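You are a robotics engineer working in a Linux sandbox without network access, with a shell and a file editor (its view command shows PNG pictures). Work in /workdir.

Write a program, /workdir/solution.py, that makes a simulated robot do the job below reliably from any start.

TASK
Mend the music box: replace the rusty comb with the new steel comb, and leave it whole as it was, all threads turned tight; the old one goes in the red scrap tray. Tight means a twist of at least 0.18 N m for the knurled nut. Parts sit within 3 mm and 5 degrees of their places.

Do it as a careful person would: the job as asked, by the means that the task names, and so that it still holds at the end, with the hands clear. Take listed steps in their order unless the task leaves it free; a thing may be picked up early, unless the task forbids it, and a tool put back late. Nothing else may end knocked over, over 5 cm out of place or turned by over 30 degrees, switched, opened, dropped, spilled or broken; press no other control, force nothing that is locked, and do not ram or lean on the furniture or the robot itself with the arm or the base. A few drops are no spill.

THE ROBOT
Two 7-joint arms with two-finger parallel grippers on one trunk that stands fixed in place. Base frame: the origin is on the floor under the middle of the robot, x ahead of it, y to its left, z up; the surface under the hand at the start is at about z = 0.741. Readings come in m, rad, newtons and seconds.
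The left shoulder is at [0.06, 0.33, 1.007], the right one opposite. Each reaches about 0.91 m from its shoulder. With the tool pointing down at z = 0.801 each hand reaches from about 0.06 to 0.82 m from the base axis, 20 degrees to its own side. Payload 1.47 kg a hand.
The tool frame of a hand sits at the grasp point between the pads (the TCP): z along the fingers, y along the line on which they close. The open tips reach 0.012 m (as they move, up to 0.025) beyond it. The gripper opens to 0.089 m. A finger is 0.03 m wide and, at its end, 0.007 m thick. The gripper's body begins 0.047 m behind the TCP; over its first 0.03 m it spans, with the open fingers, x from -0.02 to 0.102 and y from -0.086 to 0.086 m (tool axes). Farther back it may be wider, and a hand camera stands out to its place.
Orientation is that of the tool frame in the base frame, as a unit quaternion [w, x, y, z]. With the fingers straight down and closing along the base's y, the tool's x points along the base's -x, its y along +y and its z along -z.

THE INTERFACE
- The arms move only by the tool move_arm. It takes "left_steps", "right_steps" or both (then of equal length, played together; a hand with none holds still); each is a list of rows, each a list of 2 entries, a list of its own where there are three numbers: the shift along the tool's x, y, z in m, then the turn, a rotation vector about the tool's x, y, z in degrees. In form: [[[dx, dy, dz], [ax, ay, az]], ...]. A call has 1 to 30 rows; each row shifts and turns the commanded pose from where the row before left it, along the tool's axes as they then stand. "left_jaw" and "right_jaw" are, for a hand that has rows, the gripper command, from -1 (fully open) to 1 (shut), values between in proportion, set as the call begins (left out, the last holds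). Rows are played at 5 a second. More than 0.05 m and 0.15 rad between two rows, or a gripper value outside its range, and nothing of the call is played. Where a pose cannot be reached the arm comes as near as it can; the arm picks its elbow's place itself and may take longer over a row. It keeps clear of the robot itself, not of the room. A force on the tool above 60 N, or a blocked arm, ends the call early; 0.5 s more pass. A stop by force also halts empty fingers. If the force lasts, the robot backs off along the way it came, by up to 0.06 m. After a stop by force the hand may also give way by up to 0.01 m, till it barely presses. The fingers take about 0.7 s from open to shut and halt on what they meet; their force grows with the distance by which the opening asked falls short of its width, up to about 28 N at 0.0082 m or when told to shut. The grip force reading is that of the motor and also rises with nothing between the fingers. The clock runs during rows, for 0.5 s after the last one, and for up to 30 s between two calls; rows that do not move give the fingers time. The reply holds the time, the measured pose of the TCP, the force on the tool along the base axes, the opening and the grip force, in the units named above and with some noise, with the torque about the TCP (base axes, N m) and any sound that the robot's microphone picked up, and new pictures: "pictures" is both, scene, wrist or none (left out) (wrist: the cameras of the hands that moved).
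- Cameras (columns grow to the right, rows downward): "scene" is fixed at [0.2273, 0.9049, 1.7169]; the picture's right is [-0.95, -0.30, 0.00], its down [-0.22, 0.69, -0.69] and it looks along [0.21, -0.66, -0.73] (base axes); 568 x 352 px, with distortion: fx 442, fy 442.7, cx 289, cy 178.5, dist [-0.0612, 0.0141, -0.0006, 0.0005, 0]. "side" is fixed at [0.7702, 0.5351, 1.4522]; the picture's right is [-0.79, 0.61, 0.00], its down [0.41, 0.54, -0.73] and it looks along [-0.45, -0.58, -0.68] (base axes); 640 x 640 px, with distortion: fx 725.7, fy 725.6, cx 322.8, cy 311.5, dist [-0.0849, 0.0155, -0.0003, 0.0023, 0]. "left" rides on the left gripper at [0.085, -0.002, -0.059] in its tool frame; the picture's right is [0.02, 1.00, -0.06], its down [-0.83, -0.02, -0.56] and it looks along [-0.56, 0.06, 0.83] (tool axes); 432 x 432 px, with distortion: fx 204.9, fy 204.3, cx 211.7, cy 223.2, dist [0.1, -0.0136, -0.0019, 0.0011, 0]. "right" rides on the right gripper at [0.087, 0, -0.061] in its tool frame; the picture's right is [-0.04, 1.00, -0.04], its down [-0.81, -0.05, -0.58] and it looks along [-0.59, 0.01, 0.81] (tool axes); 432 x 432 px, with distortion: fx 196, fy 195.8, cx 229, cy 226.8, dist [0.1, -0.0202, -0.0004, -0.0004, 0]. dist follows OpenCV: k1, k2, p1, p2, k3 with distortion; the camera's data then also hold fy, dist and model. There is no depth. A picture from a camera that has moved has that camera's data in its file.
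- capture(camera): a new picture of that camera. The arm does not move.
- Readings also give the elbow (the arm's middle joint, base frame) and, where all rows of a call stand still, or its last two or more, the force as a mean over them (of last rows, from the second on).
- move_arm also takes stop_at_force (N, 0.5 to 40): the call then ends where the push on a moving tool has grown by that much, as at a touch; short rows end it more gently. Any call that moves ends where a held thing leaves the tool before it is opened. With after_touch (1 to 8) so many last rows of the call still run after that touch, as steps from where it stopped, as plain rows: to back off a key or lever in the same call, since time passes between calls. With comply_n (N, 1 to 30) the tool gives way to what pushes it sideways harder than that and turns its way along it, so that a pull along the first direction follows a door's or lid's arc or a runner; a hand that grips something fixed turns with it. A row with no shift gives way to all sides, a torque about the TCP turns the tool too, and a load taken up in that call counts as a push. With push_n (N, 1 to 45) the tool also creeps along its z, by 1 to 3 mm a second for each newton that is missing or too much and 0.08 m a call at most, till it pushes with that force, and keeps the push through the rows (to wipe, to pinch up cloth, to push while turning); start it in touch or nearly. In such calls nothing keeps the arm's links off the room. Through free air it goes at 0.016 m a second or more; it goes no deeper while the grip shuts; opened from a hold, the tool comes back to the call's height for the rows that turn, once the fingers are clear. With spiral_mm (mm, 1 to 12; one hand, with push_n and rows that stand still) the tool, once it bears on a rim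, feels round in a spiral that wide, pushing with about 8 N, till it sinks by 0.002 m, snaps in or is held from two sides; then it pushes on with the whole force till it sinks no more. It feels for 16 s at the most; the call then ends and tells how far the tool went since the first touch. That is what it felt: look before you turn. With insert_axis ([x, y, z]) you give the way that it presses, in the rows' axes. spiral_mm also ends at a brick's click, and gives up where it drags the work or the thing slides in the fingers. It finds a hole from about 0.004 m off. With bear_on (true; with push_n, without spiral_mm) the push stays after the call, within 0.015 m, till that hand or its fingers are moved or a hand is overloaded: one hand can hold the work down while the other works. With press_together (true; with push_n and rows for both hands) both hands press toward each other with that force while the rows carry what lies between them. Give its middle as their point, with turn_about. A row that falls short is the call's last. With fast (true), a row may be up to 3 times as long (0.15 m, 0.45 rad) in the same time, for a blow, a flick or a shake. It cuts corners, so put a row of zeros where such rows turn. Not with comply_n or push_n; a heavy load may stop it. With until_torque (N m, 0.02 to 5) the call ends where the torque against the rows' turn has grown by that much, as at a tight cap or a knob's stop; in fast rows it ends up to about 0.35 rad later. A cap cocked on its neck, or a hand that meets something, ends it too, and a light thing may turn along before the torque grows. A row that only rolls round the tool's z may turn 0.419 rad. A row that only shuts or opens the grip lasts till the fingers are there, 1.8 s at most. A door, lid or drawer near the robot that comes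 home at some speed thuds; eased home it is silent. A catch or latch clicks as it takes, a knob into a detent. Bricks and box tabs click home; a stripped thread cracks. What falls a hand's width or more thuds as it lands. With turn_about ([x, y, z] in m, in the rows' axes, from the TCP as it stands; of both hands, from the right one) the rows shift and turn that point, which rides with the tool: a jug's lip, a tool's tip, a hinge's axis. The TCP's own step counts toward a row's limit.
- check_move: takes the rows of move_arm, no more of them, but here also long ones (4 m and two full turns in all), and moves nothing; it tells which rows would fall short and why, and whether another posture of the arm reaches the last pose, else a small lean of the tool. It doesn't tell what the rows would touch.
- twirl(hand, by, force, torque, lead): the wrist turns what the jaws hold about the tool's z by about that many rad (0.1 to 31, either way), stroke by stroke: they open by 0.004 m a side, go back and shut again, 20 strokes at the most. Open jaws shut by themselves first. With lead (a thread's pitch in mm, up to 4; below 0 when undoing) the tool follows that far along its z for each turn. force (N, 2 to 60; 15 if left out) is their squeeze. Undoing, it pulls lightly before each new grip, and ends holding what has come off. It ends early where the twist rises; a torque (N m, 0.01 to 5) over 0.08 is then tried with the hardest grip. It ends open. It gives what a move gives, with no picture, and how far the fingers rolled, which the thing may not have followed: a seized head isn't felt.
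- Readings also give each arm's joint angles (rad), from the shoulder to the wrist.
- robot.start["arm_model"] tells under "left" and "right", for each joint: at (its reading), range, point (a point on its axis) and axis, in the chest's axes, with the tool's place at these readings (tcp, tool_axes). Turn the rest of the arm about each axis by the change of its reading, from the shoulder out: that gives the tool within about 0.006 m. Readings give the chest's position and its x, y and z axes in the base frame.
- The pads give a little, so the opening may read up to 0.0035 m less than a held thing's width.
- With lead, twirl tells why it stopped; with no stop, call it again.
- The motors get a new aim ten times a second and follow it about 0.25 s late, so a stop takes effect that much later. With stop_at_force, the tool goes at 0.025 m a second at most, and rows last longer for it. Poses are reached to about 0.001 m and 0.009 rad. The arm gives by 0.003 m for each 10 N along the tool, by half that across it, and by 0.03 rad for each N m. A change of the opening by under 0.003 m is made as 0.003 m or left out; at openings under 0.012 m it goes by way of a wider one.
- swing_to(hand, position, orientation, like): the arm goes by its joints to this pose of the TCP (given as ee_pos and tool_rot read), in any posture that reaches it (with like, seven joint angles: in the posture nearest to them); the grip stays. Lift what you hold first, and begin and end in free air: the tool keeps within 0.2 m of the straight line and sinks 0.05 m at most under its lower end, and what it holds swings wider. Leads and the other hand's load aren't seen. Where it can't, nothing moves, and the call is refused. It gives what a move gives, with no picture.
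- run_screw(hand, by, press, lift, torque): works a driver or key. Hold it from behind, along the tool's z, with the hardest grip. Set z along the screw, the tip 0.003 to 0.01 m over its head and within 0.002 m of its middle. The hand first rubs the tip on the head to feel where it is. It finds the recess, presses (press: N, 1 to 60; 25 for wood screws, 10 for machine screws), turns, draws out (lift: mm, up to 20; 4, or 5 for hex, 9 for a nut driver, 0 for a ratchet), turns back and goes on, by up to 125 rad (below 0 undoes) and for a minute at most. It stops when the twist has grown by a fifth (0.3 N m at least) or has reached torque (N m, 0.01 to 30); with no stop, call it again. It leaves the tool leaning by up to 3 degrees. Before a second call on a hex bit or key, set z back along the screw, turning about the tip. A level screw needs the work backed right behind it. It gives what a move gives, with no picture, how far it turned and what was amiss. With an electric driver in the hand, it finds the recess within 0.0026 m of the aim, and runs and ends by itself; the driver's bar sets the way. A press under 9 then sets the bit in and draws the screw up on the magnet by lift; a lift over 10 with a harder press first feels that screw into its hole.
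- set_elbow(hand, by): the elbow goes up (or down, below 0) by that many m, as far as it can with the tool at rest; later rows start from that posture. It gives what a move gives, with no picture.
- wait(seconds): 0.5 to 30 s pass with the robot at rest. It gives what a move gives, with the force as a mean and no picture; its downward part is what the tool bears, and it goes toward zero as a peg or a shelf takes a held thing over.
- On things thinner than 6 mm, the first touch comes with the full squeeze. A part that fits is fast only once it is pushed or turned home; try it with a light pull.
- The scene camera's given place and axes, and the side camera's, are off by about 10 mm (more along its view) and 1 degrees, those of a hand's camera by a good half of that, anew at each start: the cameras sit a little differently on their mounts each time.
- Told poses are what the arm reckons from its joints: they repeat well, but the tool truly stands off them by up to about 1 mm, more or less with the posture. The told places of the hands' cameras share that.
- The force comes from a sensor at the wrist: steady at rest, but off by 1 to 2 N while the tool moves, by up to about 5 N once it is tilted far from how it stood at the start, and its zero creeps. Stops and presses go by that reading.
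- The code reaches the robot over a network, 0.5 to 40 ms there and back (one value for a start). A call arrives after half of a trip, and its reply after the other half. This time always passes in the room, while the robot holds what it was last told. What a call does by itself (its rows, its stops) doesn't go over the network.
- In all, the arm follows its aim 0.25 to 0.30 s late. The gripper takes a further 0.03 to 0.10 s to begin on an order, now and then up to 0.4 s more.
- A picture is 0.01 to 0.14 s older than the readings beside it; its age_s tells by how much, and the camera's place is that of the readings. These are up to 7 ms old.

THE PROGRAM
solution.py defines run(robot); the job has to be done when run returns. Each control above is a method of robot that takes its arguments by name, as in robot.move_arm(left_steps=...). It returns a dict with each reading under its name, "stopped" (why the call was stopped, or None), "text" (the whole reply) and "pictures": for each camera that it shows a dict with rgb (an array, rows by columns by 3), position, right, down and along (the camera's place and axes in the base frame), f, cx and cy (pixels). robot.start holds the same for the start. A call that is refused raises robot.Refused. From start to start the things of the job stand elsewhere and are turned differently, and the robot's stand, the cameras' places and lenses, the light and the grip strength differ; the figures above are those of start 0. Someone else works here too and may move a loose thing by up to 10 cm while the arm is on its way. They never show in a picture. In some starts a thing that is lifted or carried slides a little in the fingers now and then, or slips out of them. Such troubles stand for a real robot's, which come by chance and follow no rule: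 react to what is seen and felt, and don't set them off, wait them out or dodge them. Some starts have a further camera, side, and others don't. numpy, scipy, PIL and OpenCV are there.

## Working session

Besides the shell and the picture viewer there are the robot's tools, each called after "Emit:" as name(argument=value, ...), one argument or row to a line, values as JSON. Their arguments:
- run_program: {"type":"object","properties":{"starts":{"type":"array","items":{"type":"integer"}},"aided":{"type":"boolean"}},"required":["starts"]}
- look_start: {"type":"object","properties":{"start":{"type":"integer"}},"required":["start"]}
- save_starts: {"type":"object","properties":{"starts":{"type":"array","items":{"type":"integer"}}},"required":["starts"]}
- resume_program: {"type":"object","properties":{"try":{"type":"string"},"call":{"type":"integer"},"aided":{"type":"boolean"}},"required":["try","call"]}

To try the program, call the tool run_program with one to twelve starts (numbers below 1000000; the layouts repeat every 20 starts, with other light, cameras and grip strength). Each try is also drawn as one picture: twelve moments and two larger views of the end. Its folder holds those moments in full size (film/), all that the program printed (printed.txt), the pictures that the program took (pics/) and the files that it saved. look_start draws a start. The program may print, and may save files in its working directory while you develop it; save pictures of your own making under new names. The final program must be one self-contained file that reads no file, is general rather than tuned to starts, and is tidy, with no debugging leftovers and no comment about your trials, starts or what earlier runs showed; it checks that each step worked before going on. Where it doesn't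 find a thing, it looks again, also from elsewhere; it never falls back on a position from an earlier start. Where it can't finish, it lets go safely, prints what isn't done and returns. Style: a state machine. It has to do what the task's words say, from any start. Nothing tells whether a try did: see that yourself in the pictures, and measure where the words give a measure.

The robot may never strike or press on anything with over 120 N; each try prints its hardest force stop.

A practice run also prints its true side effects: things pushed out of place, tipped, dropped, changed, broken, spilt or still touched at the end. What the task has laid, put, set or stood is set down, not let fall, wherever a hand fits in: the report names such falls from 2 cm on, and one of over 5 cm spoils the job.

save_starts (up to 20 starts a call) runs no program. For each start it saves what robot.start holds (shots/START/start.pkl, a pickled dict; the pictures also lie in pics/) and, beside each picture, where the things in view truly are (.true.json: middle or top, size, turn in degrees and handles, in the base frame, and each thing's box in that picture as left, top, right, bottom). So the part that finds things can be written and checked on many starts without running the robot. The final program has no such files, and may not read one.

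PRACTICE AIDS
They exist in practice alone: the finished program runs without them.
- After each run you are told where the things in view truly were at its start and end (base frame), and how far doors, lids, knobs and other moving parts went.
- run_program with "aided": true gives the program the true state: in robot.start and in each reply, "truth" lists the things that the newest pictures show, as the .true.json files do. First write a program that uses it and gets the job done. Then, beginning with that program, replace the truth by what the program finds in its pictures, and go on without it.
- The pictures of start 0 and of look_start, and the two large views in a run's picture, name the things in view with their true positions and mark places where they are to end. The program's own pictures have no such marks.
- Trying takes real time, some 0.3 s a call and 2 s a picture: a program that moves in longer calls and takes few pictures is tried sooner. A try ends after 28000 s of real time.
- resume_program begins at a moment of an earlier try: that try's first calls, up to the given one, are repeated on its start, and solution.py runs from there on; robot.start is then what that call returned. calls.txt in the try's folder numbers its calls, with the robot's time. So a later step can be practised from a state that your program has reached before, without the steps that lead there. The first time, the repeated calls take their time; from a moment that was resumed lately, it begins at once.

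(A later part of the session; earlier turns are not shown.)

Emit:
run_program(
  starts=[234,235,236,237,238,239,240,241,242,243,244,245],
)

```text
start 234: the program ran to its end; ended at 1303 s after 370 calls; force stops 0; side effects: none; picture: runs/042_start234/film.png
truly, at the start (base frame, m): cylinder music box middle [0.459, -0.033, 0.781], turned -105.0 degrees; steel comb middle [0.401, 0.21, 0.742], turned 25.0 degrees; brass clamp bar middle [0.43, -0.025, 0.808], turned -105.0 degrees; knurled nut middle [0.439, 0.009, 0.821], turned 138.0 degrees; knurled nut middle [0.42, -0.059, 0.822], turned 0.0 degrees; rusty comb middle [0.446, -0.029, 0.797], turned -105.0 degrees; red scrap tray top [0.564, -0.272, 0.74], turned -88.0 degrees; red scrap tray middle [0.564, -0.272, 0.747], turned -88.0 degrees
truly, at the end (base frame, m): cylinder music box middle [0.459, -0.033, 0.781], turned -105.0 degrees; steel comb middle [0.446, -0.03, 0.797], turned -105.0 degrees; brass clamp bar middle [0.43, -0.025, 0.808], turned -105.0 degrees; knurled nut middle [0.438, 0.009, 0.82], turned -125.0 degrees; knurled nut middle [0.42, -0.059, 0.82], turned -78.0 degrees; rusty comb middle [0.571, -0.271, 0.746], turned -88.0 degrees; red scrap tray top [0.565, -0.273, 0.74], turned -88.0 degrees; red scrap tray middle [0.565, -0.273, 0.747], turned -88.0 degrees
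left nut aside
right nut aside
clamp bar aside
rusty comb into the tray
steel comb onto the studs
clamp bar onto the studs
left nut onto the studs
right nut onto the studs
The music box is mended.

start 235: the program ran to its end; ended at 1595 s after 427 calls; force stops 0; side effects: none; picture: runs/042_start235/film.png
truly, at the start (base frame, m): cylinder music box middle [0.464, -0.072, 0.776], turned -114.0 degrees; steel comb middle [0.563, 0.163, 0.74], turned 88.0 degrees; brass clamp bar middle [0.438, -0.06, 0.8], turned -114.0 degrees; knurled nut middle [0.452, -0.031, 0.812], turned -114.0 degrees; knurled nut middle [0.425, -0.089, 0.813], turned 3.0 degrees; rusty comb middle [0.452, -0.066, 0.79], turned -114.0 degrees; red scrap tray top [0.424, -0.332, 0.738], turned -91.0 degrees; red scrap tray middle [0.424, -0.332, 0.745], turned -91.0 degrees; leaflet middle [0.758, -0.108, 0.877], turned -105.0 degrees
truly, at the end (base frame, m): cylinder music box middle [0.464, -0.071, 0.776], turned -115.0 degrees; steel comb middle [0.452, -0.066, 0.79], turned -114.0 degrees; brass clamp bar middle [0.438, -0.06, 0.8], turned -115.0 degrees; knurled nut middle [0.451, -0.03, 0.812], turned -41.0 degrees; knurled nut middle [0.424, -0.089, 0.812], turned -101.0 degrees; rusty comb middle [0.432, -0.333, 0.744], turned -92.0 degrees; red scrap tray top [0.424, -0.332, 0.738], turned -91.0 degrees; red scrap tray middle [0.424, -0.332, 0.745], turned -91.0 degrees
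left nut aside
right nut aside
clamp bar aside
rusty comb into the tray
steel comb onto the studs
clamp bar onto the studs
left nut onto the studs
right nut onto the studs
The music box is mended.

start 236: the program ran to its end; ended at 1310 s after 376 calls; force stops 0; side effects: none; picture: runs/042_start236/film.png
truly, at the start (base frame, m): cylinder music box middle [0.592, 0.078, 0.794], turned -89.0 degrees; steel comb middle [0.652, 0.294, 0.754], turned 50.0 degrees; brass clamp bar middle [0.56, 0.077, 0.822], turned -89.0 degrees; knurled nut middle [0.56, 0.114, 0.836], turned -22.0 degrees; knurled nut middle [0.561, 0.041, 0.836], turned -31.0 degrees; rusty comb middle [0.577, 0.078, 0.811], turned -89.0 degrees; red scrap tray top [0.511, -0.26, 0.752], turned -82.0 degrees; red scrap tray middle [0.511, -0.26, 0.76], turned -82.0 degrees
truly, at the end (base frame, m): cylinder music box middle [0.592, 0.078, 0.794], turned -89.0 degrees; steel comb middle [0.578, 0.078, 0.811], turned -90.0 degrees; brass clamp bar middle [0.561, 0.077, 0.822], turned -89.0 degrees; knurled nut middle [0.559, 0.114, 0.835], turned -47.0 degrees; knurled nut middle [0.56, 0.042, 0.835], turned -76.0 degrees; rusty comb middle [0.516, -0.26, 0.759], turned -82.0 degrees; red scrap tray top [0.511, -0.26, 0.752], turned -82.0 degrees; red scrap tray middle [0.511, -0.26, 0.76], turned -82.0 degrees; grooved post middle [0.369, -0.782, 0.791], turned -95.0 degrees
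left nut aside
right nut aside
clamp bar aside
rusty comb into the tray
steel comb onto the studs
clamp bar onto the studs
left nut onto the studs
right nut onto the studs
The music box is mended.

start 237: the program ran to its end; ended at 1390 s after 415 calls; force stops 0; side effects: none; picture: runs/042_start237/film.png
truly, at the start (base frame, m): cylinder music box middle [0.549, -0.006, 0.788], turned -103.0 degrees; steel comb middle [0.418, 0.234, 0.748], turned 173.0 degrees; brass clamp bar middle [0.518, 0.001, 0.815], turned -103.0 degrees; knurled nut middle [0.526, 0.036, 0.828], turned -103.0 degrees; knurled nut middle [0.51, -0.034, 0.828], turned -103.0 degrees; rusty comb middle [0.535, -0.002, 0.804], turned -103.0 degrees; red scrap tray top [0.567, -0.266, 0.746], turned -74.0 degrees; red scrap tray middle [0.567, -0.266, 0.752], turned -74.0 degrees
truly, at the end (base frame, m): cylinder music box middle [0.549, -0.005, 0.788], turned -103.0 degrees; steel comb middle [0.534, -0.003, 0.804], turned -102.0 degrees; brass clamp bar middle [0.518, 0.001, 0.815], turned -103.0 degrees; knurled nut middle [0.526, 0.037, 0.828], turned -111.0 degrees; knurled nut middle [0.51, -0.034, 0.828], turned -2.0 degrees; rusty comb middle [0.572, -0.263, 0.752], turned -74.0 degrees; red scrap tray top [0.567, -0.266, 0.746], turned -74.0 degrees; red scrap tray middle [0.567, -0.266, 0.752], turned -74.0 degrees
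left nut aside
right nut aside
clamp bar aside
lift: stopped in row 10 (left hand): the held thing left the tool; the commanded pose is now the measured one
rusty comb into the tray
steel comb onto the studs
clamp bar onto the studs
left nut onto the studs
right nut onto the studs
The music box is mended.

start 238: the program ran to its end; ended at 1632 s after 424 calls; force stops 0; side effects: none; picture: runs/042_start238/film.png
truly, at the start (base frame, m): cylinder music box middle [0.45, 0.129, 0.79], turned -50.0 degrees; steel comb middle [0.466, 0.447, 0.752], turned 88.0 degrees; brass clamp bar middle [0.427, 0.109, 0.816], turned -50.0 degrees; knurled nut middle [0.405, 0.135, 0.829], turned 94.0 degrees; knurled nut middle [0.449, 0.083, 0.828], turned -50.0 degrees; rusty comb middle [0.439, 0.12, 0.805], turned -50.0 degrees; red scrap tray top [0.507, -0.17, 0.75], turned -75.0 degrees; red scrap tray middle [0.507, -0.17, 0.757], turned -75.0 degrees; leaflet middle [0.711, 0.203, 0.89], turned -89.0 degrees
truly, at the end (base frame, m): cylinder music box middle [0.449, 0.128, 0.79], turned -50.0 degrees; steel comb middle [0.44, 0.119, 0.805], turned -50.0 degrees; brass clamp bar middle [0.428, 0.109, 0.816], turned -50.0 degrees; knurled nut middle [0.405, 0.135, 0.828], turned -41.0 degrees; knurled nut middle [0.448, 0.083, 0.828], turned 31.0 degrees; rusty comb middle [0.513, -0.169, 0.756], turned -75.0 degrees; red scrap tray top [0.507, -0.17, 0.75], turned -75.0 degrees; grooved post middle [0.455, -0.703, 0.785], turned -83.0 degrees; red scrap tray middle [0.507, -0.17, 0.757], turned -75.0 degrees; grooved post middle [0.53, -0.695, 0.785], turned -88.0 degrees
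left nut aside
right nut aside
clamp bar aside
rusty comb into the tray
steel comb onto the studs
clamp bar onto the studs
left nut onto the studs
right nut onto the studs
The music box is mended.

start 239: the program ran to its end; ended at 1481 s after 427 calls; force stops 0; side effects: none; picture: runs/042_start239/film.png
truly, at the start (base frame, m): cylinder music box middle [0.449, 0.187, 0.775], turned -84.0 degrees; steel comb middle [0.442, 0.397, 0.739], turned -143.0 degrees; brass clamp bar middle [0.42, 0.184, 0.801], turned -84.0 degrees; knurled nut middle [0.417, 0.217, 0.814], turned -132.0 degrees; knurled nut middle [0.423, 0.15, 0.813], turned -84.0 degrees; rusty comb middle [0.436, 0.185, 0.791], turned -84.0 degrees; red scrap tray top [0.489, -0.209, 0.737], turned -87.0 degrees; red scrap tray middle [0.489, -0.209, 0.744], turned -87.0 degrees; leaflet middle [0.746, 0.073, 0.858], turned -95.0 degrees
truly, at the end (base frame, m): cylinder music box middle [0.448, 0.188, 0.775], turned -84.0 degrees; steel comb middle [0.435, 0.187, 0.791], turned -84.0 degrees; brass clamp bar middle [0.419, 0.185, 0.801], turned -84.0 degrees; knurled nut middle [0.415, 0.218, 0.813], turned -13.0 degrees; knurled nut middle [0.422, 0.152, 0.813], turned -107.0 degrees; rusty comb middle [0.494, -0.21, 0.743], turned -87.0 degrees; red scrap tray top [0.489, -0.209, 0.737], turned -87.0 degrees; red scrap tray middle [0.489, -0.209, 0.744], turned -87.0 degrees; grooved post middle [0.403, -0.739, 0.773], turned -87.0 degrees; grooved post middle [0.478, -0.735, 0.773], turned -92.0 degrees
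left nut aside
right nut aside
clamp bar aside
rusty comb into the tray
steel comb onto the studs
clamp bar onto the studs
left nut onto the studs
right nut onto the studs
The music box is mended.

start 240: the program ran to its end; ended at 1523 s after 441 calls; force stops 0; side effects: none; picture: runs/042_start240/film.png
truly, at the start (base frame, m): cylinder music box middle [0.435, 0.052, 0.787], turned -74.0 degrees; steel comb middle [0.318, 0.243, 0.747], turned -75.0 degrees; brass clamp bar middle [0.405, 0.044, 0.815], turned -74.0 degrees; knurled nut middle [0.395, 0.078, 0.829], turned 66.0 degrees; knurled nut middle [0.415, 0.009, 0.83], turned -101.0 degrees; rusty comb middle [0.421, 0.048, 0.803], turned -74.0 degrees; red scrap tray top [0.442, -0.266, 0.745], turned -87.0 degrees; red scrap tray middle [0.442, -0.266, 0.751], turned -87.0 degrees; leaflet middle [0.713, -0.015, 0.87], turned -103.0 degrees
truly, at the end (base frame, m): cylinder music box middle [0.435, 0.053, 0.787], turned -74.0 degrees; steel comb middle [0.422, 0.049, 0.803], turned -74.0 degrees; brass clamp bar middle [0.405, 0.044, 0.815], turned -74.0 degrees; knurled nut middle [0.394, 0.078, 0.828], turned -52.0 degrees; knurled nut middle [0.414, 0.009, 0.828], turned 35.0 degrees; rusty comb middle [0.447, -0.267, 0.751], turned -87.0 degrees; red scrap tray top [0.442, -0.266, 0.745], turned -87.0 degrees; red scrap tray middle [0.442, -0.266, 0.751], turned -87.0 degrees; grooved post middle [0.321, -0.787, 0.783], turned -91.0 degrees
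left nut aside
right nut aside
clamp bar aside
rusty comb into the tray
steel comb onto the studs
clamp bar onto the studs
left nut onto the studs
carry: stopped in row 8 (left hand): the held thing left the tool; the commanded pose is now the measured one
grasp: the left nut isn't between the fingers
right nut onto the studs
The music box is mended.

start 241: the program ran to its end; ended at 1409 s after 390 calls; force stops 0; side effects: none; picture: runs/042_start241/film.png
truly, at the start (base frame, m): cylinder music box middle [0.357, 0.003, 0.785], turned -106.0 degrees; steel comb middle [0.541, 0.128, 0.748], turned 25.0 degrees; brass clamp bar middle [0.328, 0.011, 0.811], turned -106.0 degrees; knurled nut middle [0.338, 0.044, 0.826], turned 168.0 degrees; knurled nut middle [0.319, -0.021, 0.824], turned -106.0 degrees; rusty comb middle [0.344, 0.007, 0.801], turned -106.0 degrees; red scrap tray top [0.436, -0.254, 0.746], turned -98.0 degrees; red scrap tray middle [0.436, -0.254, 0.753], turned -98.0 degrees; leaflet middle [0.738, -0.007, 0.884], turned -99.0 degrees
truly, at the end (base frame, m): cylinder music box middle [0.356, 0.004, 0.785], turned -106.0 degrees; steel comb middle [0.343, 0.007, 0.801], turned -107.0 degrees; brass clamp bar middle [0.328, 0.011, 0.811], turned -106.0 degrees; knurled nut middle [0.337, 0.045, 0.824], turned 1.0 degrees; knurled nut middle [0.318, -0.02, 0.824], turned -117.0 degrees; rusty comb middle [0.443, -0.255, 0.752], turned -98.0 degrees; red scrap tray top [0.436, -0.254, 0.746], turned -98.0 degrees; red scrap tray middle [0.436, -0.254, 0.753], turned -98.0 degrees
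left nut aside
right nut aside
clamp bar aside
rusty comb into the tray
steel comb onto the studs
clamp bar onto the studs
left nut onto the studs
right nut onto the studs
The music box is mended.

start 242: the program ran to its end; ended at 1575 s after 424 calls; force stops 0; side effects: none; picture: runs/042_start242/film.png
truly, at the start (base frame, m): cylinder music box middle [0.547, -0.004, 0.789], turned -60.0 degrees; steel comb middle [0.526, 0.273, 0.753], turned 34.0 degrees; brass clamp bar middle [0.522, -0.018, 0.813], turned -60.0 degrees; knurled nut middle [0.507, 0.009, 0.825], turned 150.0 degrees; knurled nut middle [0.538, -0.046, 0.825], turned -60.0 degrees; rusty comb middle [0.536, -0.011, 0.803], turned -60.0 degrees; red scrap tray top [0.586, -0.297, 0.751], turned -71.0 degrees; red scrap tray middle [0.586, -0.297, 0.758], turned -71.0 degrees; leaflet middle [0.785, 0.054, 0.89], turned -82.0 degrees
truly, at the end (base frame, m): cylinder music box middle [0.546, -0.005, 0.789], turned -60.0 degrees; steel comb middle [0.535, -0.011, 0.803], turned -60.0 degrees; brass clamp bar middle [0.522, -0.019, 0.813], turned -60.0 degrees; knurled nut middle [0.505, 0.009, 0.825], turned 47.0 degrees; knurled nut middle [0.537, -0.047, 0.825], turned -32.0 degrees; rusty comb middle [0.592, -0.295, 0.757], turned -71.0 degrees; red scrap tray top [0.587, -0.297, 0.751], turned -71.0 degrees; red scrap tray middle [0.587, -0.297, 0.758], turned -71.0 degrees
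left nut aside
right nut aside
clamp bar aside
rusty comb into the tray
steel comb onto the studs
clamp bar onto the studs
left nut onto the studs
right nut onto the studs
The music box is mended.

start 243: the program ran to its end; ended at 1555 s after 414 calls; force stops 0; side effects: none; picture: runs/042_start243/film.png
truly, at the start (base frame, m): cylinder music box middle [0.485, 0.035, 0.791], turned -88.0 degrees; steel comb middle [0.565, 0.326, 0.751], turned -80.0 degrees; brass clamp bar middle [0.452, 0.033, 0.819], turned -88.0 degrees; knurled nut middle [0.451, 0.07, 0.833], turned 161.0 degrees; knurled nut middle [0.454, -0.003, 0.833], turned -88.0 degrees; rusty comb middle [0.47, 0.034, 0.808], turned -88.0 degrees; red scrap tray top [0.418, -0.309, 0.748], turned -83.0 degrees; red scrap tray middle [0.418, -0.309, 0.755], turned -83.0 degrees; leaflet middle [0.73, -0.026, 0.876], turned -93.0 degrees
truly, at the end (base frame, m): cylinder music box middle [0.484, 0.035, 0.791], turned -88.0 degrees; steel comb middle [0.469, 0.035, 0.808], turned -88.0 degrees; brass clamp bar middle [0.452, 0.033, 0.819], turned -88.0 degrees; knurled nut middle [0.451, 0.07, 0.833], turned 88.0 degrees; knurled nut middle [0.453, -0.003, 0.833], turned -19.0 degrees; rusty comb middle [0.424, -0.309, 0.755], turned -83.0 degrees; red scrap tray top [0.418, -0.309, 0.748], turned -83.0 degrees; red scrap tray middle [0.418, -0.309, 0.755], turned -83.0 degrees
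left nut aside
right nut aside
clamp bar aside
rusty comb into the tray
steel comb onto the studs
clamp bar onto the studs
left nut onto the studs
right nut onto the studs
The music box is mended.

start 244: the program ran to its end; ended at 1528 s after 421 calls; force stops 0; side effects: none; picture: runs/042_start244/film.png
truly, at the start (base frame, m): cylinder music box middle [0.395, 0.055, 0.782], turned -57.0 degrees; steel comb middle [0.409, 0.325, 0.743], turned 84.0 degrees; brass clamp bar middle [0.369, 0.038, 0.808], turned -57.0 degrees; knurled nut middle [0.35, 0.067, 0.822], turned -179.0 degrees; knurled nut middle [0.388, 0.008, 0.821], turned -57.0 degrees; rusty comb middle [0.383, 0.047, 0.798], turned -57.0 degrees; red scrap tray top [0.432, -0.21, 0.741], turned -104.0 degrees; red scrap tray middle [0.432, -0.21, 0.747], turned -104.0 degrees; leaflet middle [0.678, 0.174, 0.872], turned -94.0 degrees
truly, at the end (base frame, m): cylinder music box middle [0.394, 0.055, 0.782], turned -58.0 degrees; steel comb middle [0.382, 0.047, 0.798], turned -58.0 degrees; brass clamp bar middle [0.368, 0.038, 0.808], turned -58.0 degrees; knurled nut middle [0.349, 0.068, 0.821], turned 72.0 degrees; knurled nut middle [0.386, 0.009, 0.821], turned 1.0 degrees; rusty comb middle [0.437, -0.212, 0.747], turned -104.0 degrees; red scrap tray top [0.432, -0.21, 0.741], turned -104.0 degrees; red scrap tray middle [0.432, -0.21, 0.747], turned -104.0 degrees; grooved post middle [0.311, -0.726, 0.781], turned -134.0 degrees; grooved post middle [0.485, -0.69, 0.781], turned -138.0 degrees
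left nut aside
right nut aside
clamp bar aside
rusty comb into the tray
steel comb onto the studs
clamp bar onto the studs
left nut onto the studs
right nut onto the studs
The music box is mended.

start 245: the program ran to its end; ended at 1700 s after 494 calls; force stops 0; side effects: none; picture: runs/042_start245/film.png
truly, at the start (base frame, m): cylinder music box middle [0.417, -0.021, 0.783], turned -25.0 degrees; steel comb middle [0.462, 0.202, 0.743], turned 179.0 degrees; brass clamp bar middle [0.404, -0.05, 0.811], turned -25.0 degrees; knurled nut middle [0.372, -0.035, 0.824], turned -25.0 degrees; knurled nut middle [0.437, -0.065, 0.824], turned -25.0 degrees; rusty comb middle [0.411, -0.035, 0.799], turned -25.0 degrees; red scrap tray top [0.452, -0.303, 0.741], turned -95.0 degrees; red scrap tray middle [0.452, -0.303, 0.748], turned -95.0 degrees; leaflet middle [0.684, 0.052, 0.86], turned -89.0 degrees
truly, at the end (base frame, m): cylinder music box middle [0.417, -0.021, 0.783], turned -25.0 degrees; steel comb middle [0.41, -0.035, 0.799], turned -25.0 degrees; brass clamp bar middle [0.403, -0.05, 0.81], turned -25.0 degrees; knurled nut middle [0.371, -0.035, 0.824], turned -102.0 degrees; knurled nut middle [0.436, -0.065, 0.824], turned 54.0 degrees; rusty comb middle [0.456, -0.304, 0.747], turned -95.0 degrees; red scrap tray top [0.452, -0.303, 0.741], turned -95.0 degrees; red scrap tray middle [0.452, -0.303, 0.748], turned -95.0 degrees
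left nut aside
right nut aside
clamp bar aside
rusty comb into the tray
steel comb onto the studs
put_on: the steel comb doesn't sit right in the fingers
set_aside: the steel comb has to be gripped afresh
clamp bar onto the studs
set_aside: the clamp bar has to be gripped afresh
left nut onto the studs
right nut onto the studs
The music box is mended.
```

```bash
cd /workdir && ls runs/042_start240 && ls runs/042_start240/film && tail -30 runs/042_start240/calls.txt | cut -c1-260 && cat runs/042_start240/printed.txt
```

```text
calls.txt
film
film.png
pics
printed.txt
solution.py
00_0s.png
01_25s.png
02_63s.png
03_96s.png
04_242s.png
05_321s.png
06_523s.png
07_654s.png
08_806s.png
09_994s.png
10_1257s.png
11_1523s.png
412 1303.9 s move_arm
413 1304.7 s move_arm
414 1306.5 s move_arm
415 1307.3 s move_arm
416 1315.0 s move_arm
417 1318.0 s move_arm
418 1318.7 s move_arm
419 1319.5 s move_arm
420 1320.3 s move_arm
421 1321.1 s move_arm
422 1322.3 s move_arm
423 1324.8 s move_arm
424 1326.0 s move_arm
425 1326.7 s move_arm
426 1328.1 s move_arm
427 1328.8 s move_arm
428 1380.6 s twirl
429 1431.0 s twirl
430 1498.8 s twirl
431 1500.5 s move_arm
432 1501.5 s move_arm
433 1502.2 s move_arm
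434 1504.6 s move_arm
435 1507.8 s move_arm
436 1508.7 s move_arm
437 1510.3 s move_arm
438 1512.2 s move_arm
439 1518.9 s move_arm
440 1520.8 s move_arm
441 1522.7 s set_elbow
left nut aside
right nut aside
clamp bar aside
rusty comb into the tray
steel comb onto the studs
clamp bar onto the studs
left nut onto the studs
carry: stopped in row 8 (left hand): the held thing left the tool; the commanded pose is now the measured one
grasp: the left nut isn't between the fingers
right nut onto the studs
The music box is mended.
```

View /workdir/runs/042_start240/film.png

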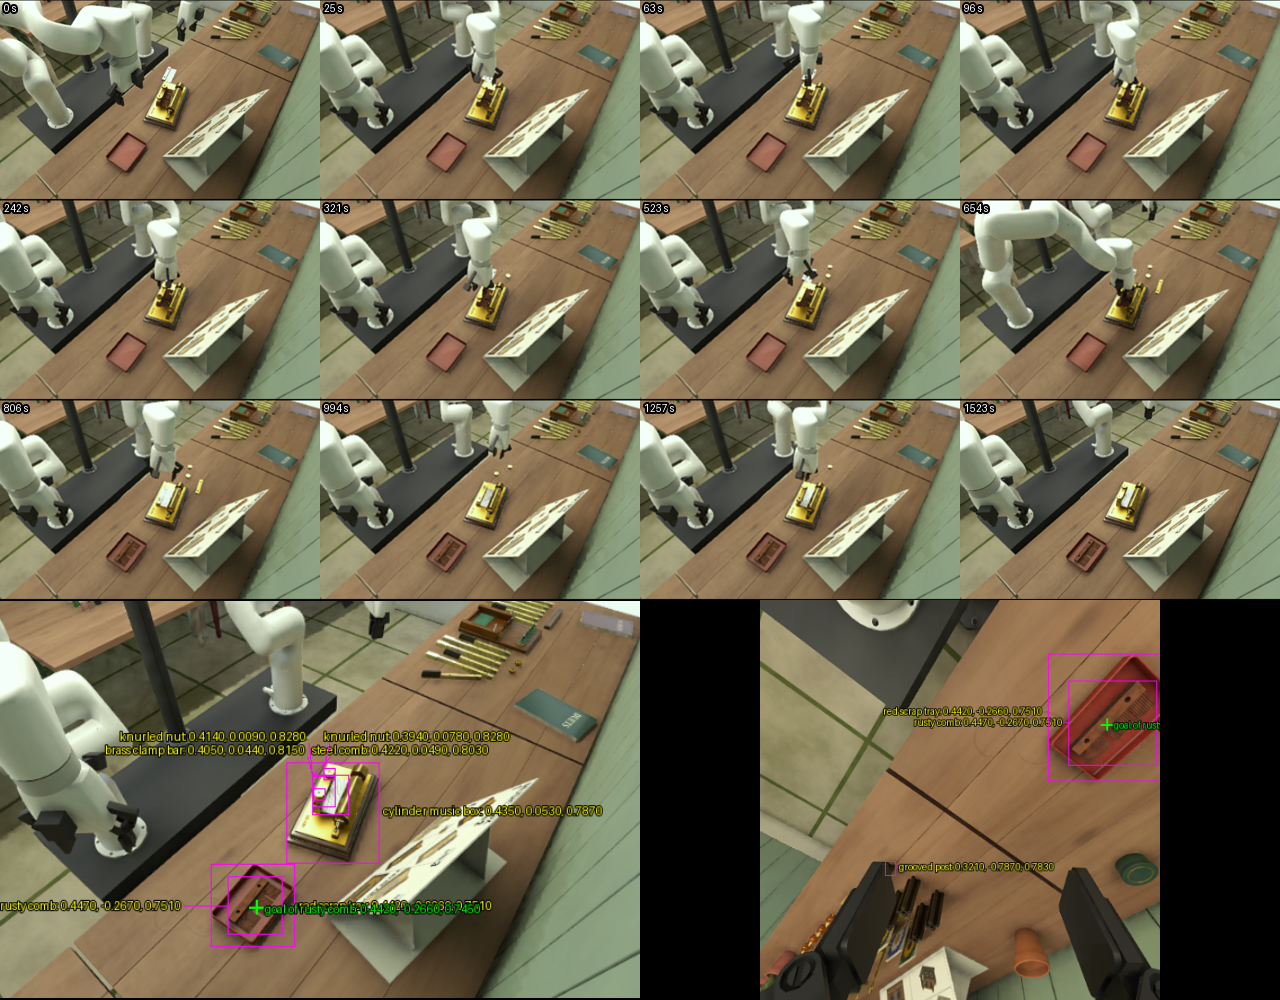

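```bash
cd /workdir && wc -l src/*.py && cat src/e_job.py | head -420
```

```text
   183 src/a_geom.py
   335 src/b_vision.py
   184 src/b_vision2.py
   206 src/c_arm.py
   252 src/d_world.py
  1065 src/e_job.py
  2225 total


# ---------------------------------------------------------------- the workshop

class Workshop:
    """What is known of the bench, and the moves that keep clear of it."""

    ROUND_TRIP = ((20, 0.19, 0.02), (90, 0.2, 0), (90, 0.145, 0.02), (150, 0.16, 0.03), (210, 0.2, 0.02),
                  (270, 0.18, 0.01))

    def __init__(self, robot):
        self.arms = [Arm(robot, "left"), Arm(robot, "right")]
        self.box = self.scale = self.tray = self.bench = None
        self.parts = []
        self.arm = self.witness = self.arms[0]
        self.held = self.grip = self.span = None
        self.setbacks = 0

    @property
    def table(self):
        return self.box.p[2]

    @property
    def held_pose(self):
        return self.arm.tool @ self.grip.inverse()

    def other(self, arm):
        return self.arms[arm is self.arms[0]]

    def place_box(self, box):
        self.box = box
        for part in self.parts:
            if part.on_studs:
                part.pose = box @ part.seat

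    def solids(self, without=None):
        parts = [(part.pose, part.solid) for part in self.parts
                 if part.pose is not None and part not in (without, self.held)]
        return [(self.box, BOX_SOLID * self.scale), (self.tray.pose, self.tray.solid)] + parts

    def obstacles(self, without=None):
        return np.concatenate([pose(skin(solid)) for pose, solid in self.solids(without)] + [self.bench.leaflet])

    def sunk(self, points, without, depth=0.004):
        """Which points lie that deep in the table or in a thing."""
        inside = points[..., 2] < self.table - depth / 2
        for pose, solid in self.solids(without):
            core = grown(solid[np.ptp(solid, axis=1).min(1) > 2 * depth], -depth)
            if len(core):
                inside |= gap(pose, core, points) == 0
        return inside

    def load(self, view):
        """The held part, as a solid that hides things in a view."""
        return [(view.tool @ self.grip.inverse(), grown(self.held.solid, 0.004))] if self.held else []

    def clearance(self, pose, solid, points):
        """How far a solid stays from the points; nothing if it dips into the table."""
        if pose(corners(solid))[..., 2].min() < self.table - 0.0015:
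            return 0.0
        near = points[norm(points[:, :2] - pose.p[:2]) < (0.15 if pose.R[2, 2] ** 2 > 0.95 else 0.33)]
        return gap(pose, solid, near).min(initial=1.0)

    def lowest(self, aim, outer, points, margin):
        """The lowest height for the tool at which its blocks, given by their corners, stay clear."""
        level = Pose.level([aim[0], aim[1], 0], aim[3])
        outer = level.inside(tool_pose(np.r_[aim[:2], 0, aim[3:]])(outer))
        low, high = outer.min(1) - margin, outer.max(1) + margin
        points = level.inside(points[norm(points[:, :2] - aim[:2]) < np.abs(outer[..., :2]).max() * 1.5 + margin])
        under = ((points[:, None, :2] > low[:, :2]) & (points[:, None, :2] < high[:, :2])).all(-1)
        return (np.where(under, points[:, None, 2], 0).max(0, initial=self.table) - low[:, 2]).max()

    def floor(self, aims, opening=None):
        """The lowest safe height of the tool at each aim."""
        outer, margin = corners(hand_solid(max(self.arm.opening, opening or 0))), 0.02
        if self.held:
            outer, margin = np.r_[outer, self.grip.inside(corners(self.held.solid))], 0.012
        points = self.obstacles()
        return np.array([self.lowest(aim, outer, points, margin) for aim in aims])

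    def way(self, aims, opening=None):
        """A path through the aims that rises over what is in the way; with a part it keeps low."""
        legs = []
        for start, goal in zip([self.arm.aim, *aims], aims):
            change = goal - start
            leg = np.linspace(start, goal, int(max(norm(change[:2]) / 0.012, np.abs(change[3:]).sum() / 0.1)) + 2)
            height = np.maximum(leg[:, 2].min() if self.held else leg[:, 2],
                                maximum_filter1d(self.floor(leg, opening), 3))
            leg[:, 2] = np.minimum(np.maximum.accumulate(height), np.maximum.accumulate(height[::-1])[::-1])
            legs.append(leg)
        return np.concatenate(legs)

    def travel(self, *aims, opening=None):
        path = self.way(aims, opening)
        if path[0, 2] > self.arm.aim[2] + 0.004:
            self.arm.follow(path[:1], step=0.012)
        self.arm.glide([*path[1:], aims[-1]], 0.012 if self.held else 0.02, opening)

    def withdraw(self, arm):
        """Takes an empty hand back along its fingers and up, out of the work."""
        back = drawn_back(arm.aim, 0.05)
        with suppress(Setback):
            arm.glide([back, raised(back, max(self.table + 0.16 - back[2], 0))], 0.01)

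    def rest(self, arm):
        goal = arm.upright([0.3, 0.42 * arm.sign, self.table + 0.3], 0.9 * arm.sign)
        if norm(arm.aim[:3] - goal[:3]) > 0.02:
            working, held = self.arm, self.held
            self.arm, self.held = arm, None
            try:
                self.withdraw(arm)
                self.travel(goal)
                arm.unwind()
            finally:
                self.arm, self.held = working, held

    def use(self, arm):
        """Makes an arm the working one, with its camera calibrated and the other out of the way."""
        self.rest(self.other(arm))
        if arm.wound:
            self.rest(arm)
        self.arm = arm
        if not arm.calibrated:
            self.measure_box()

    def nearest_arm(self, point):
        return min(self.arms, key=lambda arm: norm((point - arm.shoulder)[:2]) - 0.12 * (arm is self.arm))

    def look_down(self, point, height, yaw=None, ahead=0.05):
        """A view from above a point; ahead puts the tool beyond it, and so the camera over it."""
        arm = self.arm
        yaw = arm.upright(point, arm.aim[3] if yaw is None else yaw)[3]
        goal = arm.upright(point + UP * height + ahead * heading(yaw), yaw)
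        for _ in range(20):
            lifted = raised(goal, max(self.floor([goal], 0.089)[0] - goal[2], 0))
            if arm.reaches(lifted):
                break
            outward = goal[:3] - arm.shoulder
            step = unit(outward * [1, 1, 0]) * (0.015 if norm(outward[:2]) < 0.4 else -0.015)
            goal = arm.upright(goal[:3] + step, yaw)
        self.travel(lifted, opening=None if self.held else 0.089)
        return arm.look()

    def spot_box(self, attempt, first):
        """Finds the box roughly, from high up; at first its height isn't known, so the attempts try several."""
        middle = self.box((BOX_MIDDLE * self.scale, 0, first * 0.015 * attempt * (-1) ** attempt))
        view = self.look_down(middle, 0.26 + 0.02 * attempt, self.box.yaw + self.arm.sign * (0.4 + 0.8 * attempt), 0)
        box, scale, score = find_box([view], middle, 0.28)
        if score < 0.45:
            return False
        if np.cos(box.yaw - self.box.yaw) < 0:
            box = half_turned(box, scale)
        if first:
            self.scale = scale
        self.place_box(box @ Pose((BOX_MIDDLE * (scale - self.scale), 0, 0)))
        return True

    def measure_box(self, first=False, moved=False):
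        """Measures the box from all round and gives the views; an uncalibrated camera is calibrated on it."""
        arm, known = self.arm, self.box
        for attempt in range(5):
            if (first or moved or attempt) and not self.spot_box(attempt, first):
                continue
            order = 1 if arm.twist(arm.aim) < np.pi else -1
            views = [self.look_down(self.box.p, height, self.box.yaw + arm.sign * np.radians(angle), ahead)
                     for angle, height, ahead in self.ROUND_TRIP[::order]][::order]
            for wide, box in product((False, True), (self.box, half_turned(self.box, self.scale))[:1 + first]):
                box, scale, edges, bores = calibrate(views, box, self.scale, first, not arm.calibrated, self.load, wide)
                unmoved = not first and box.near(known, 0.002, 0.025)
                if edges > (0.25 if unmoved else 0.55) and (bores > 0.6 or not first):
                    self.scale, self.witness, arm.calibrated = scale, arm, True
                    self.place_box(box)
                    return views
            if not arm.calibrated:
                arm.mount[:] = PLAIN_MOUNT
        raise GiveUp("the music box can't be made out")

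    def check_box(self):
        """Looks whether the box still stands as it did; in doubt it is measured again."""
        aim, opening, known, view = self.arm.aim, self.arm.opening, self.box, self.arm.look()
        fit = Fit([view], plate_shape(self.scale), known, [0.005, 0.005, 0, 0, 0, 0.03], (0.005, 0.002),
                  box_cover(known, self.scale) + self.load(view))
        along, across = np.abs((fit.pose.p - known.p) @ view.tool.R[:, :2])
        if fit.edges < 0.45 or along > 0.0035 or across > 0.002 or abs(wrap(fit.pose.yaw - known.yaw)) > 0.018:
            self.measure_box(moved=fit.edges < 0.45)
            if not self.box.near(known, 0.001, 0.008):
                raise Setback("the box has been moved")
            self.travel(aim, opening=None if self.held else opening)

    def touch(self, point, yaw):
        """Feels with shut fingers for a level face at about a point; gives how much higher it is."""
        arm = self.arm
        aim = arm.upright(point + UP * FINGER_TIP, yaw)
        self.travel(raised(aim, 0.045), opening=0.012)
        self.check_box()
        if not arm.feel(raised(aim, 0.012), 4, 0.004):
            arm.feel(raised(aim, -0.03), 3, 0.001)
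        arm.pause(2)
        rise = arm.tool.p[2] - aim[2]
        arm.glide([raised(aim, 0.05)], 0.01)
        return rise

    def measure_tray(self):
        for attempt in range(6):
            height = (0.08 if self.held else 0.16) + 0.03 * attempt
            view = self.look_down(self.tray.pose.p, height, self.arm.sign * 0.8 * attempt, 0.03)
            solids = [(self.box, BOX_SOLID * self.scale)] + self.load(view)
            tray, score = find_tray([view], self.tray.pose.p * [1, 1, 0] + UP * self.table, 0.25, solids)
            if score < 0.4:
                continue
            moved = norm(tray.pose.p - self.tray.pose.p) > 0.035
            self.tray = tray
            if tray.refit([view], solids) > 0.55 and not moved:
                return view
        raise GiveUp("the scrap tray can't be made out")

    # ---- finding a part

    def spot_steel_comb(self, views):
        grid = level_grid(np.array([0.48, 0, self.table + 0.006]), (0.28, 0.6), 0.002)
        outline = scaled(rectangle(-0.025, 0.025, -0.055, 0.055, 0), self.scale)
        solids = [(pose, grown(solid, 0.005)) for pose, solid in self.solids()]
        best = search(views, [outline], grid, np.radians(np.arange(-90, 90, 4)), greyness, solids,
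                      self.bench.at(self.bench.inset, grid) > 0.02)
        return peaks(best, grid, 1, 0.05)[0][1].shifted(-UP * 0.006)

    def spot_level(self, part, view, centre):
        """The best fit of a part that lies level on the table round a centre, or None."""
        shape, solids = part.shape, self.solids(part)
        outline = np.concatenate([shape.outline] + [circle(*hole, shape.bore, 12) for hole in shape.holes])
        yaws = [0] if part.round else part.pose.yaw + np.radians(np.arange(-90, 90, 3))
        grid = level_grid(centre + UP * part.height, 0.19, 0.0012)
        free = np.all([gap(pose, solid, grid) > 0.004 for pose, solid in solids[2:]], 0)
        best = search([view], [outline[outline[:, 0] < part.width]], grid, yaws, None, solids, free)
        fits = [Fit([view], shape, pose @ Pose.level(-UP * part.height, flip), part.slack(0.003, 0.001),
                    (0.003, 0.0015), solids)
                for _, pose, _ in peaks(best, grid, 5, 0.02) for flip in (0, np.pi)[:1 + part.toothed]]
        fits = [fit for fit in fits if part.borne_out(fit) and part.looks_right(view, fit.pose, solids)]
        return max(fits, key=lambda fit: fit.edges + 0.5 * fit.holes, default=None)

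    def hunt(self, part, changes, centre, half):
        """The part's pose, whatever it is, as the changes show it round the centre; none floats in the air."""
        def sunk(points):
            return self.sunk(points, part)

        for change in changes if part.metal != "brass" else ():
            change.evidence[change.brassy] = -0.7
        hints = [pose.shifted(UP * by) for pose in (part.pose, self.box @ part.seat)
                 for by in np.arange(-0.05, 0.04, 0.002)]
        hints = [hint for hint in hints if norm((hint.p - centre)[:2]) < half]
        hunt = Hunt(part.body, changes, changed_places(changes, centre, half, sunk), hints, sunk)
        points = part.points(hunt.pose)
        drop = min(points[:, 2].min() - self.table, *(gap(*thing, points).min() for thing in self.solids(part)))
        if drop > 0.006 or part.round and sunk(hunt.pose([part.body.middle])).any():
            hunt.cover = hunt.edges = 0
        if not (part.round or part.toothed):
            if hunt.pose.tilt > np.pi / 2:
                hunt.pose = hunt.pose @ Pose(UP * part.height, turn([0, np.pi, 0]))
            if hunt.pose.R[:, 1] @ part.pose.R[:, 1] < 0:
                hunt.pose = hunt.pose @ Pose(R=turn(UP * np.pi))
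        return hunt

    def oddities(self, view, part):
        """What a view shows on the table besides the known things."""
        solids = self.solids(part)
        change = Change(view, self.table, solids, bench=self.bench)
        for pose, solid in solids:
            change.ignore(pose, solid)
        return change

    def inspect(self, part, point, changes=()):
        """Looks closely at a place from three sides; gives True if the part is there, lying any way."""
        arm = self.arm
        centre = point * [1, 1, 0] + UP * self.table
        aim = np.r_[centre, 0, 0, 0]
        twists = sorted((1.2, np.pi, 2 * np.pi - 1.2), reverse=bool(arm.twist(arm.aim) > np.pi))
        views = [self.look_down(point, 0.1, arm.twisted(aim, twist)[3], 0.015) for twist in twists]
        close = [self.oddities(view, part) for view in views]
        hunt = self.hunt(part, [*close, *close, *changes], centre, 0.07)
        if not part.shows_in(hunt, views, self.solids(part), 0.9 if self.setbacks < 6 else 0.5):
            return False
        sinking = part.points(hunt.pose)[:, 2].min() - self.table
        part.pose, part.sure = hunt.pose.shifted(-UP * sinking * (sinking < 0.003)), True
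        return True

    def spot_on_stud(self, part, views):
        """The best fit of a nut that sits on its stud, or None."""
        fits = [Fit(views, part.shape, (self.box @ part.seat).shifted(UP * rise), part.slack(0.0005, 0.002),
                    (0.003, 0.0015), self.solids(part)) for rise in (0, 0.005)]
        fits = [fit for fit in fits if part.borne_out(fit)]
        return max(fits, key=lambda fit: fit.edges, default=None)


# ---------------------------------------------------------------- the plans

ASIDE, TRAY, STUDS = "aside", "into the tray", "onto the studs"


class Planner(Workshop):
    """Chooses grips, places and routes for the step at hand."""

    def __init__(self, robot):
        super().__init__(robot)
        self.steps = []

    @property
    def part(self):
        return self.steps[0][0]

    @property
    def place(self):
        return self.steps[0][1]

    def choose_grip(self, pose):
        """The best arm, grip and opening to take the part from a pose, or None."""
        part, best = self.part, (np.inf, None)
        points = self.obstacles(part)
        for grip, spare in product(part.grips, (0.014, 0.007)):
            tool = pose @ grip.pose
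            cost = grip.cost + 0.1 * (spare < 0.01) + 5 * (np.pi - tool.tilt) ** 2
            if cost > best[0] or np.pi - tool.tilt > 0.85:
                continue
            room = self.clearance(tool, hand_solid(grip.width + spare), points)
            for arm in self.arms if room > 0.001 else ():
                aim = arm.aim_at(tool)
                if not arm.reaches(aim):
                    continue
                total = cost + 60 * max(0.008 - room, 0) + 0.3 * (arm is not self.arm)
                total += 0.03 * abs(arm.twist(aim) - 2.2) + 3 * max(-0.1 - arm.sign * aim[1], 0)
                if self.place != ASIDE and grip.upright:
                    goal = self.final_pose(arm, grip.pose)
                    total += 1.5 if goal is None else 0.02 * abs(arm.aim_at(goal @ grip.pose)[3] - aim[3])
                if total < best[0]:
                    best = (total, (arm, grip, grip.width + spare))
        return best[1]

    def hover(self, aim, opening):
        """The aim from which the fingers go straight to a grip."""
        aims = np.array([drawn_back(aim, back) for back in np.arange(0.045, 0.13, 0.005)])
        return next(iter(aims[aims[:, 2] > self.floor(aims, opening) - 0.008]), aims[-1])

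    def final_pose(self, arm, grip):
        """Where the part ends this step if it is held so, or None if the arm can't get it there."""
        part = self.part
        if self.place == TRAY:
            poses = [self.tray.pose @ Pose.level(UP * TRAY_FLOOR, flip) @ Pose((0.006 - part.body.middle[0], 0, 0))
                     for flip in (0, np.pi)]
        elif norm(grip.p[:2]) > 0.004 or grip.R[2, 2] > -0.998:
            return None
        elif part.round:
            yaws = self.box.yaw + arm.sign * np.pi / 2 - grip.yaw + np.array([0, 0.5, -0.5])
            poses = [Pose.level(self.box(part.seat.p), yaw) for yaw in yaws]
        else:
            poses = [self.box @ part.seat]
        return next((pose for pose in poses if arm.reaches(arm.aim_at(pose @ grip))), None)

    def parking_spots(self, size):
        """The bare places of a size for the held part; first those nearby, and surely well within the table's edges."""
        arm, bench, known = self.arm, self.bench, self.obstacles()[::20]
        fit = (bench.room > size + 0.015) & (bench.inset > size + 0.035) & (arm.sign * bench.grid[..., 1] > -0.2)
        spots = bench.grid[::3, ::3][fit[::3, ::3]] * [1, 1, 0] + UP * self.table
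        front = (known[:, 0] + 0.2 * np.abs(known[:, 1] - spots[:, 1:2])).min(1)
        costs = norm(spots - self.held_pose.p) + np.maximum(-arm.sign * spots[:, 1], 0)
        costs += 1.5 * np.maximum(0.16 - bench.at(bench.inset, spots), 0) + 2 * np.maximum(front - spots[:, 0], 0)
        costs += 1.5 * np.maximum(self.box.inside(spots)[:, 0] - 0.08, 0)
        costs += 3 * np.maximum(0.24 - norm(spots - self.box.p), 0) * (self.place == ASIDE)
        return spots[np.argsort(costs)]

    def parking_pose(self):
        """A free place for the held part, from which it can be taken straight to its end.

        A part that is held aslant keeps some of its tilt, and rights itself when it is let go.
        """
        part, arm, bench, points = self.held, self.arm, self.bench, self.obstacles()
        tilt = Pose(R=turn(unit(np.cross(UP, self.grip.R[:, 2])) * max(np.pi - self.grip.tilt - 0.48, 0)))
        tilt = tilt.shifted(-UP * tilt(corners(part.solid))[..., 2].min())
        plain = [grip.pose for grip in part.grips if grip.cost == 0]
        hand, fallback = hand_solid(part.width + 0.016), None
        for spot in self.parking_spots(norm(part.solid[..., :2]).max()):
            if norm((points - spot)[:, :2]).min() < 0.045:
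                continue
            poses = [Pose.level(spot, self.held_pose.yaw + by) @ tilt for by in np.radians(range(0, 360, 15))]
            for pose in sorted(poses, key=lambda pose: norm(arm.aim_at(pose @ self.grip)[3:] - arm.aim[3:])):
                aim = arm.aim_at(pose @ self.grip)
                under_hand = np.linspace(aim, drawn_back(aim, 0.3), 8)
                if (not arm.reaches(aim, 0.2) or bench.at(bench.room, under_hand).min() < 0.02
                        or self.clearance(pose, part.solid, points) < 0.035
                        or self.clearance(pose @ self.grip, hand, points) < 0.015):
                    continue
                fallback = fallback or pose
                if self.place == ASIDE or any(
                        other.reaches(other.aim_at(pose @ grip)) and self.final_pose(other, grip)
                        and self.clearance(pose @ grip, hand, points) > 0.01
                        for other in self.arms for grip in plain):
                    return pose
        if fallback is None:
            raise GiveUp(f"there is no room for the {part.name}")
        return fallback

    def low_route(self, goal):
        """The aims by which the held part gets to a goal with the least of its way high up."""
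        arm, bench = self.arm, self.bench
        low = self.table + self.grip.p[2] + 0.015
        chains = [[arm.aim], [goal]]
        for side in (1, -1):
            corner, end = (self.box(np.array([x, side * 0.21, 0]) * self.scale) for x in (0.17, 0))
            chains += [chain for chain in ([end], [corner, end], [end, corner])
                       if bench.at(bench.inset, chain).min() > 0.07]
        routes = [[np.r_[spot[:2], low, end[3:]] for spot in chain] for chain in chains for end in (arm.aim, goal)]
        routes = [[goal]] + [route + [goal] for route in routes if all(arm.reaches(aim) for aim in route)]
        return min(routes, key=lambda route: (self.way(route)[:, 2] - low + 0.01).sum())

    def meeting(self, taker):
        """Where the working hand offers its part so that the other can take it from above, and that grip."""
        part, giver, points = self.held, self.arm, self.obstacles()
        fingers, outer = self.grip(skin(hand_solid(giver.opening + 0.01), 0.004)), corners(hand_solid(0.06))
        grips = [grip for grip in part.grips if grip.pose.tilt > 3
                 and gap(grip.pose, hand_solid(grip.width + 0.007), fingers).min() > 0.003]

        def possible(arm, aim):
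```

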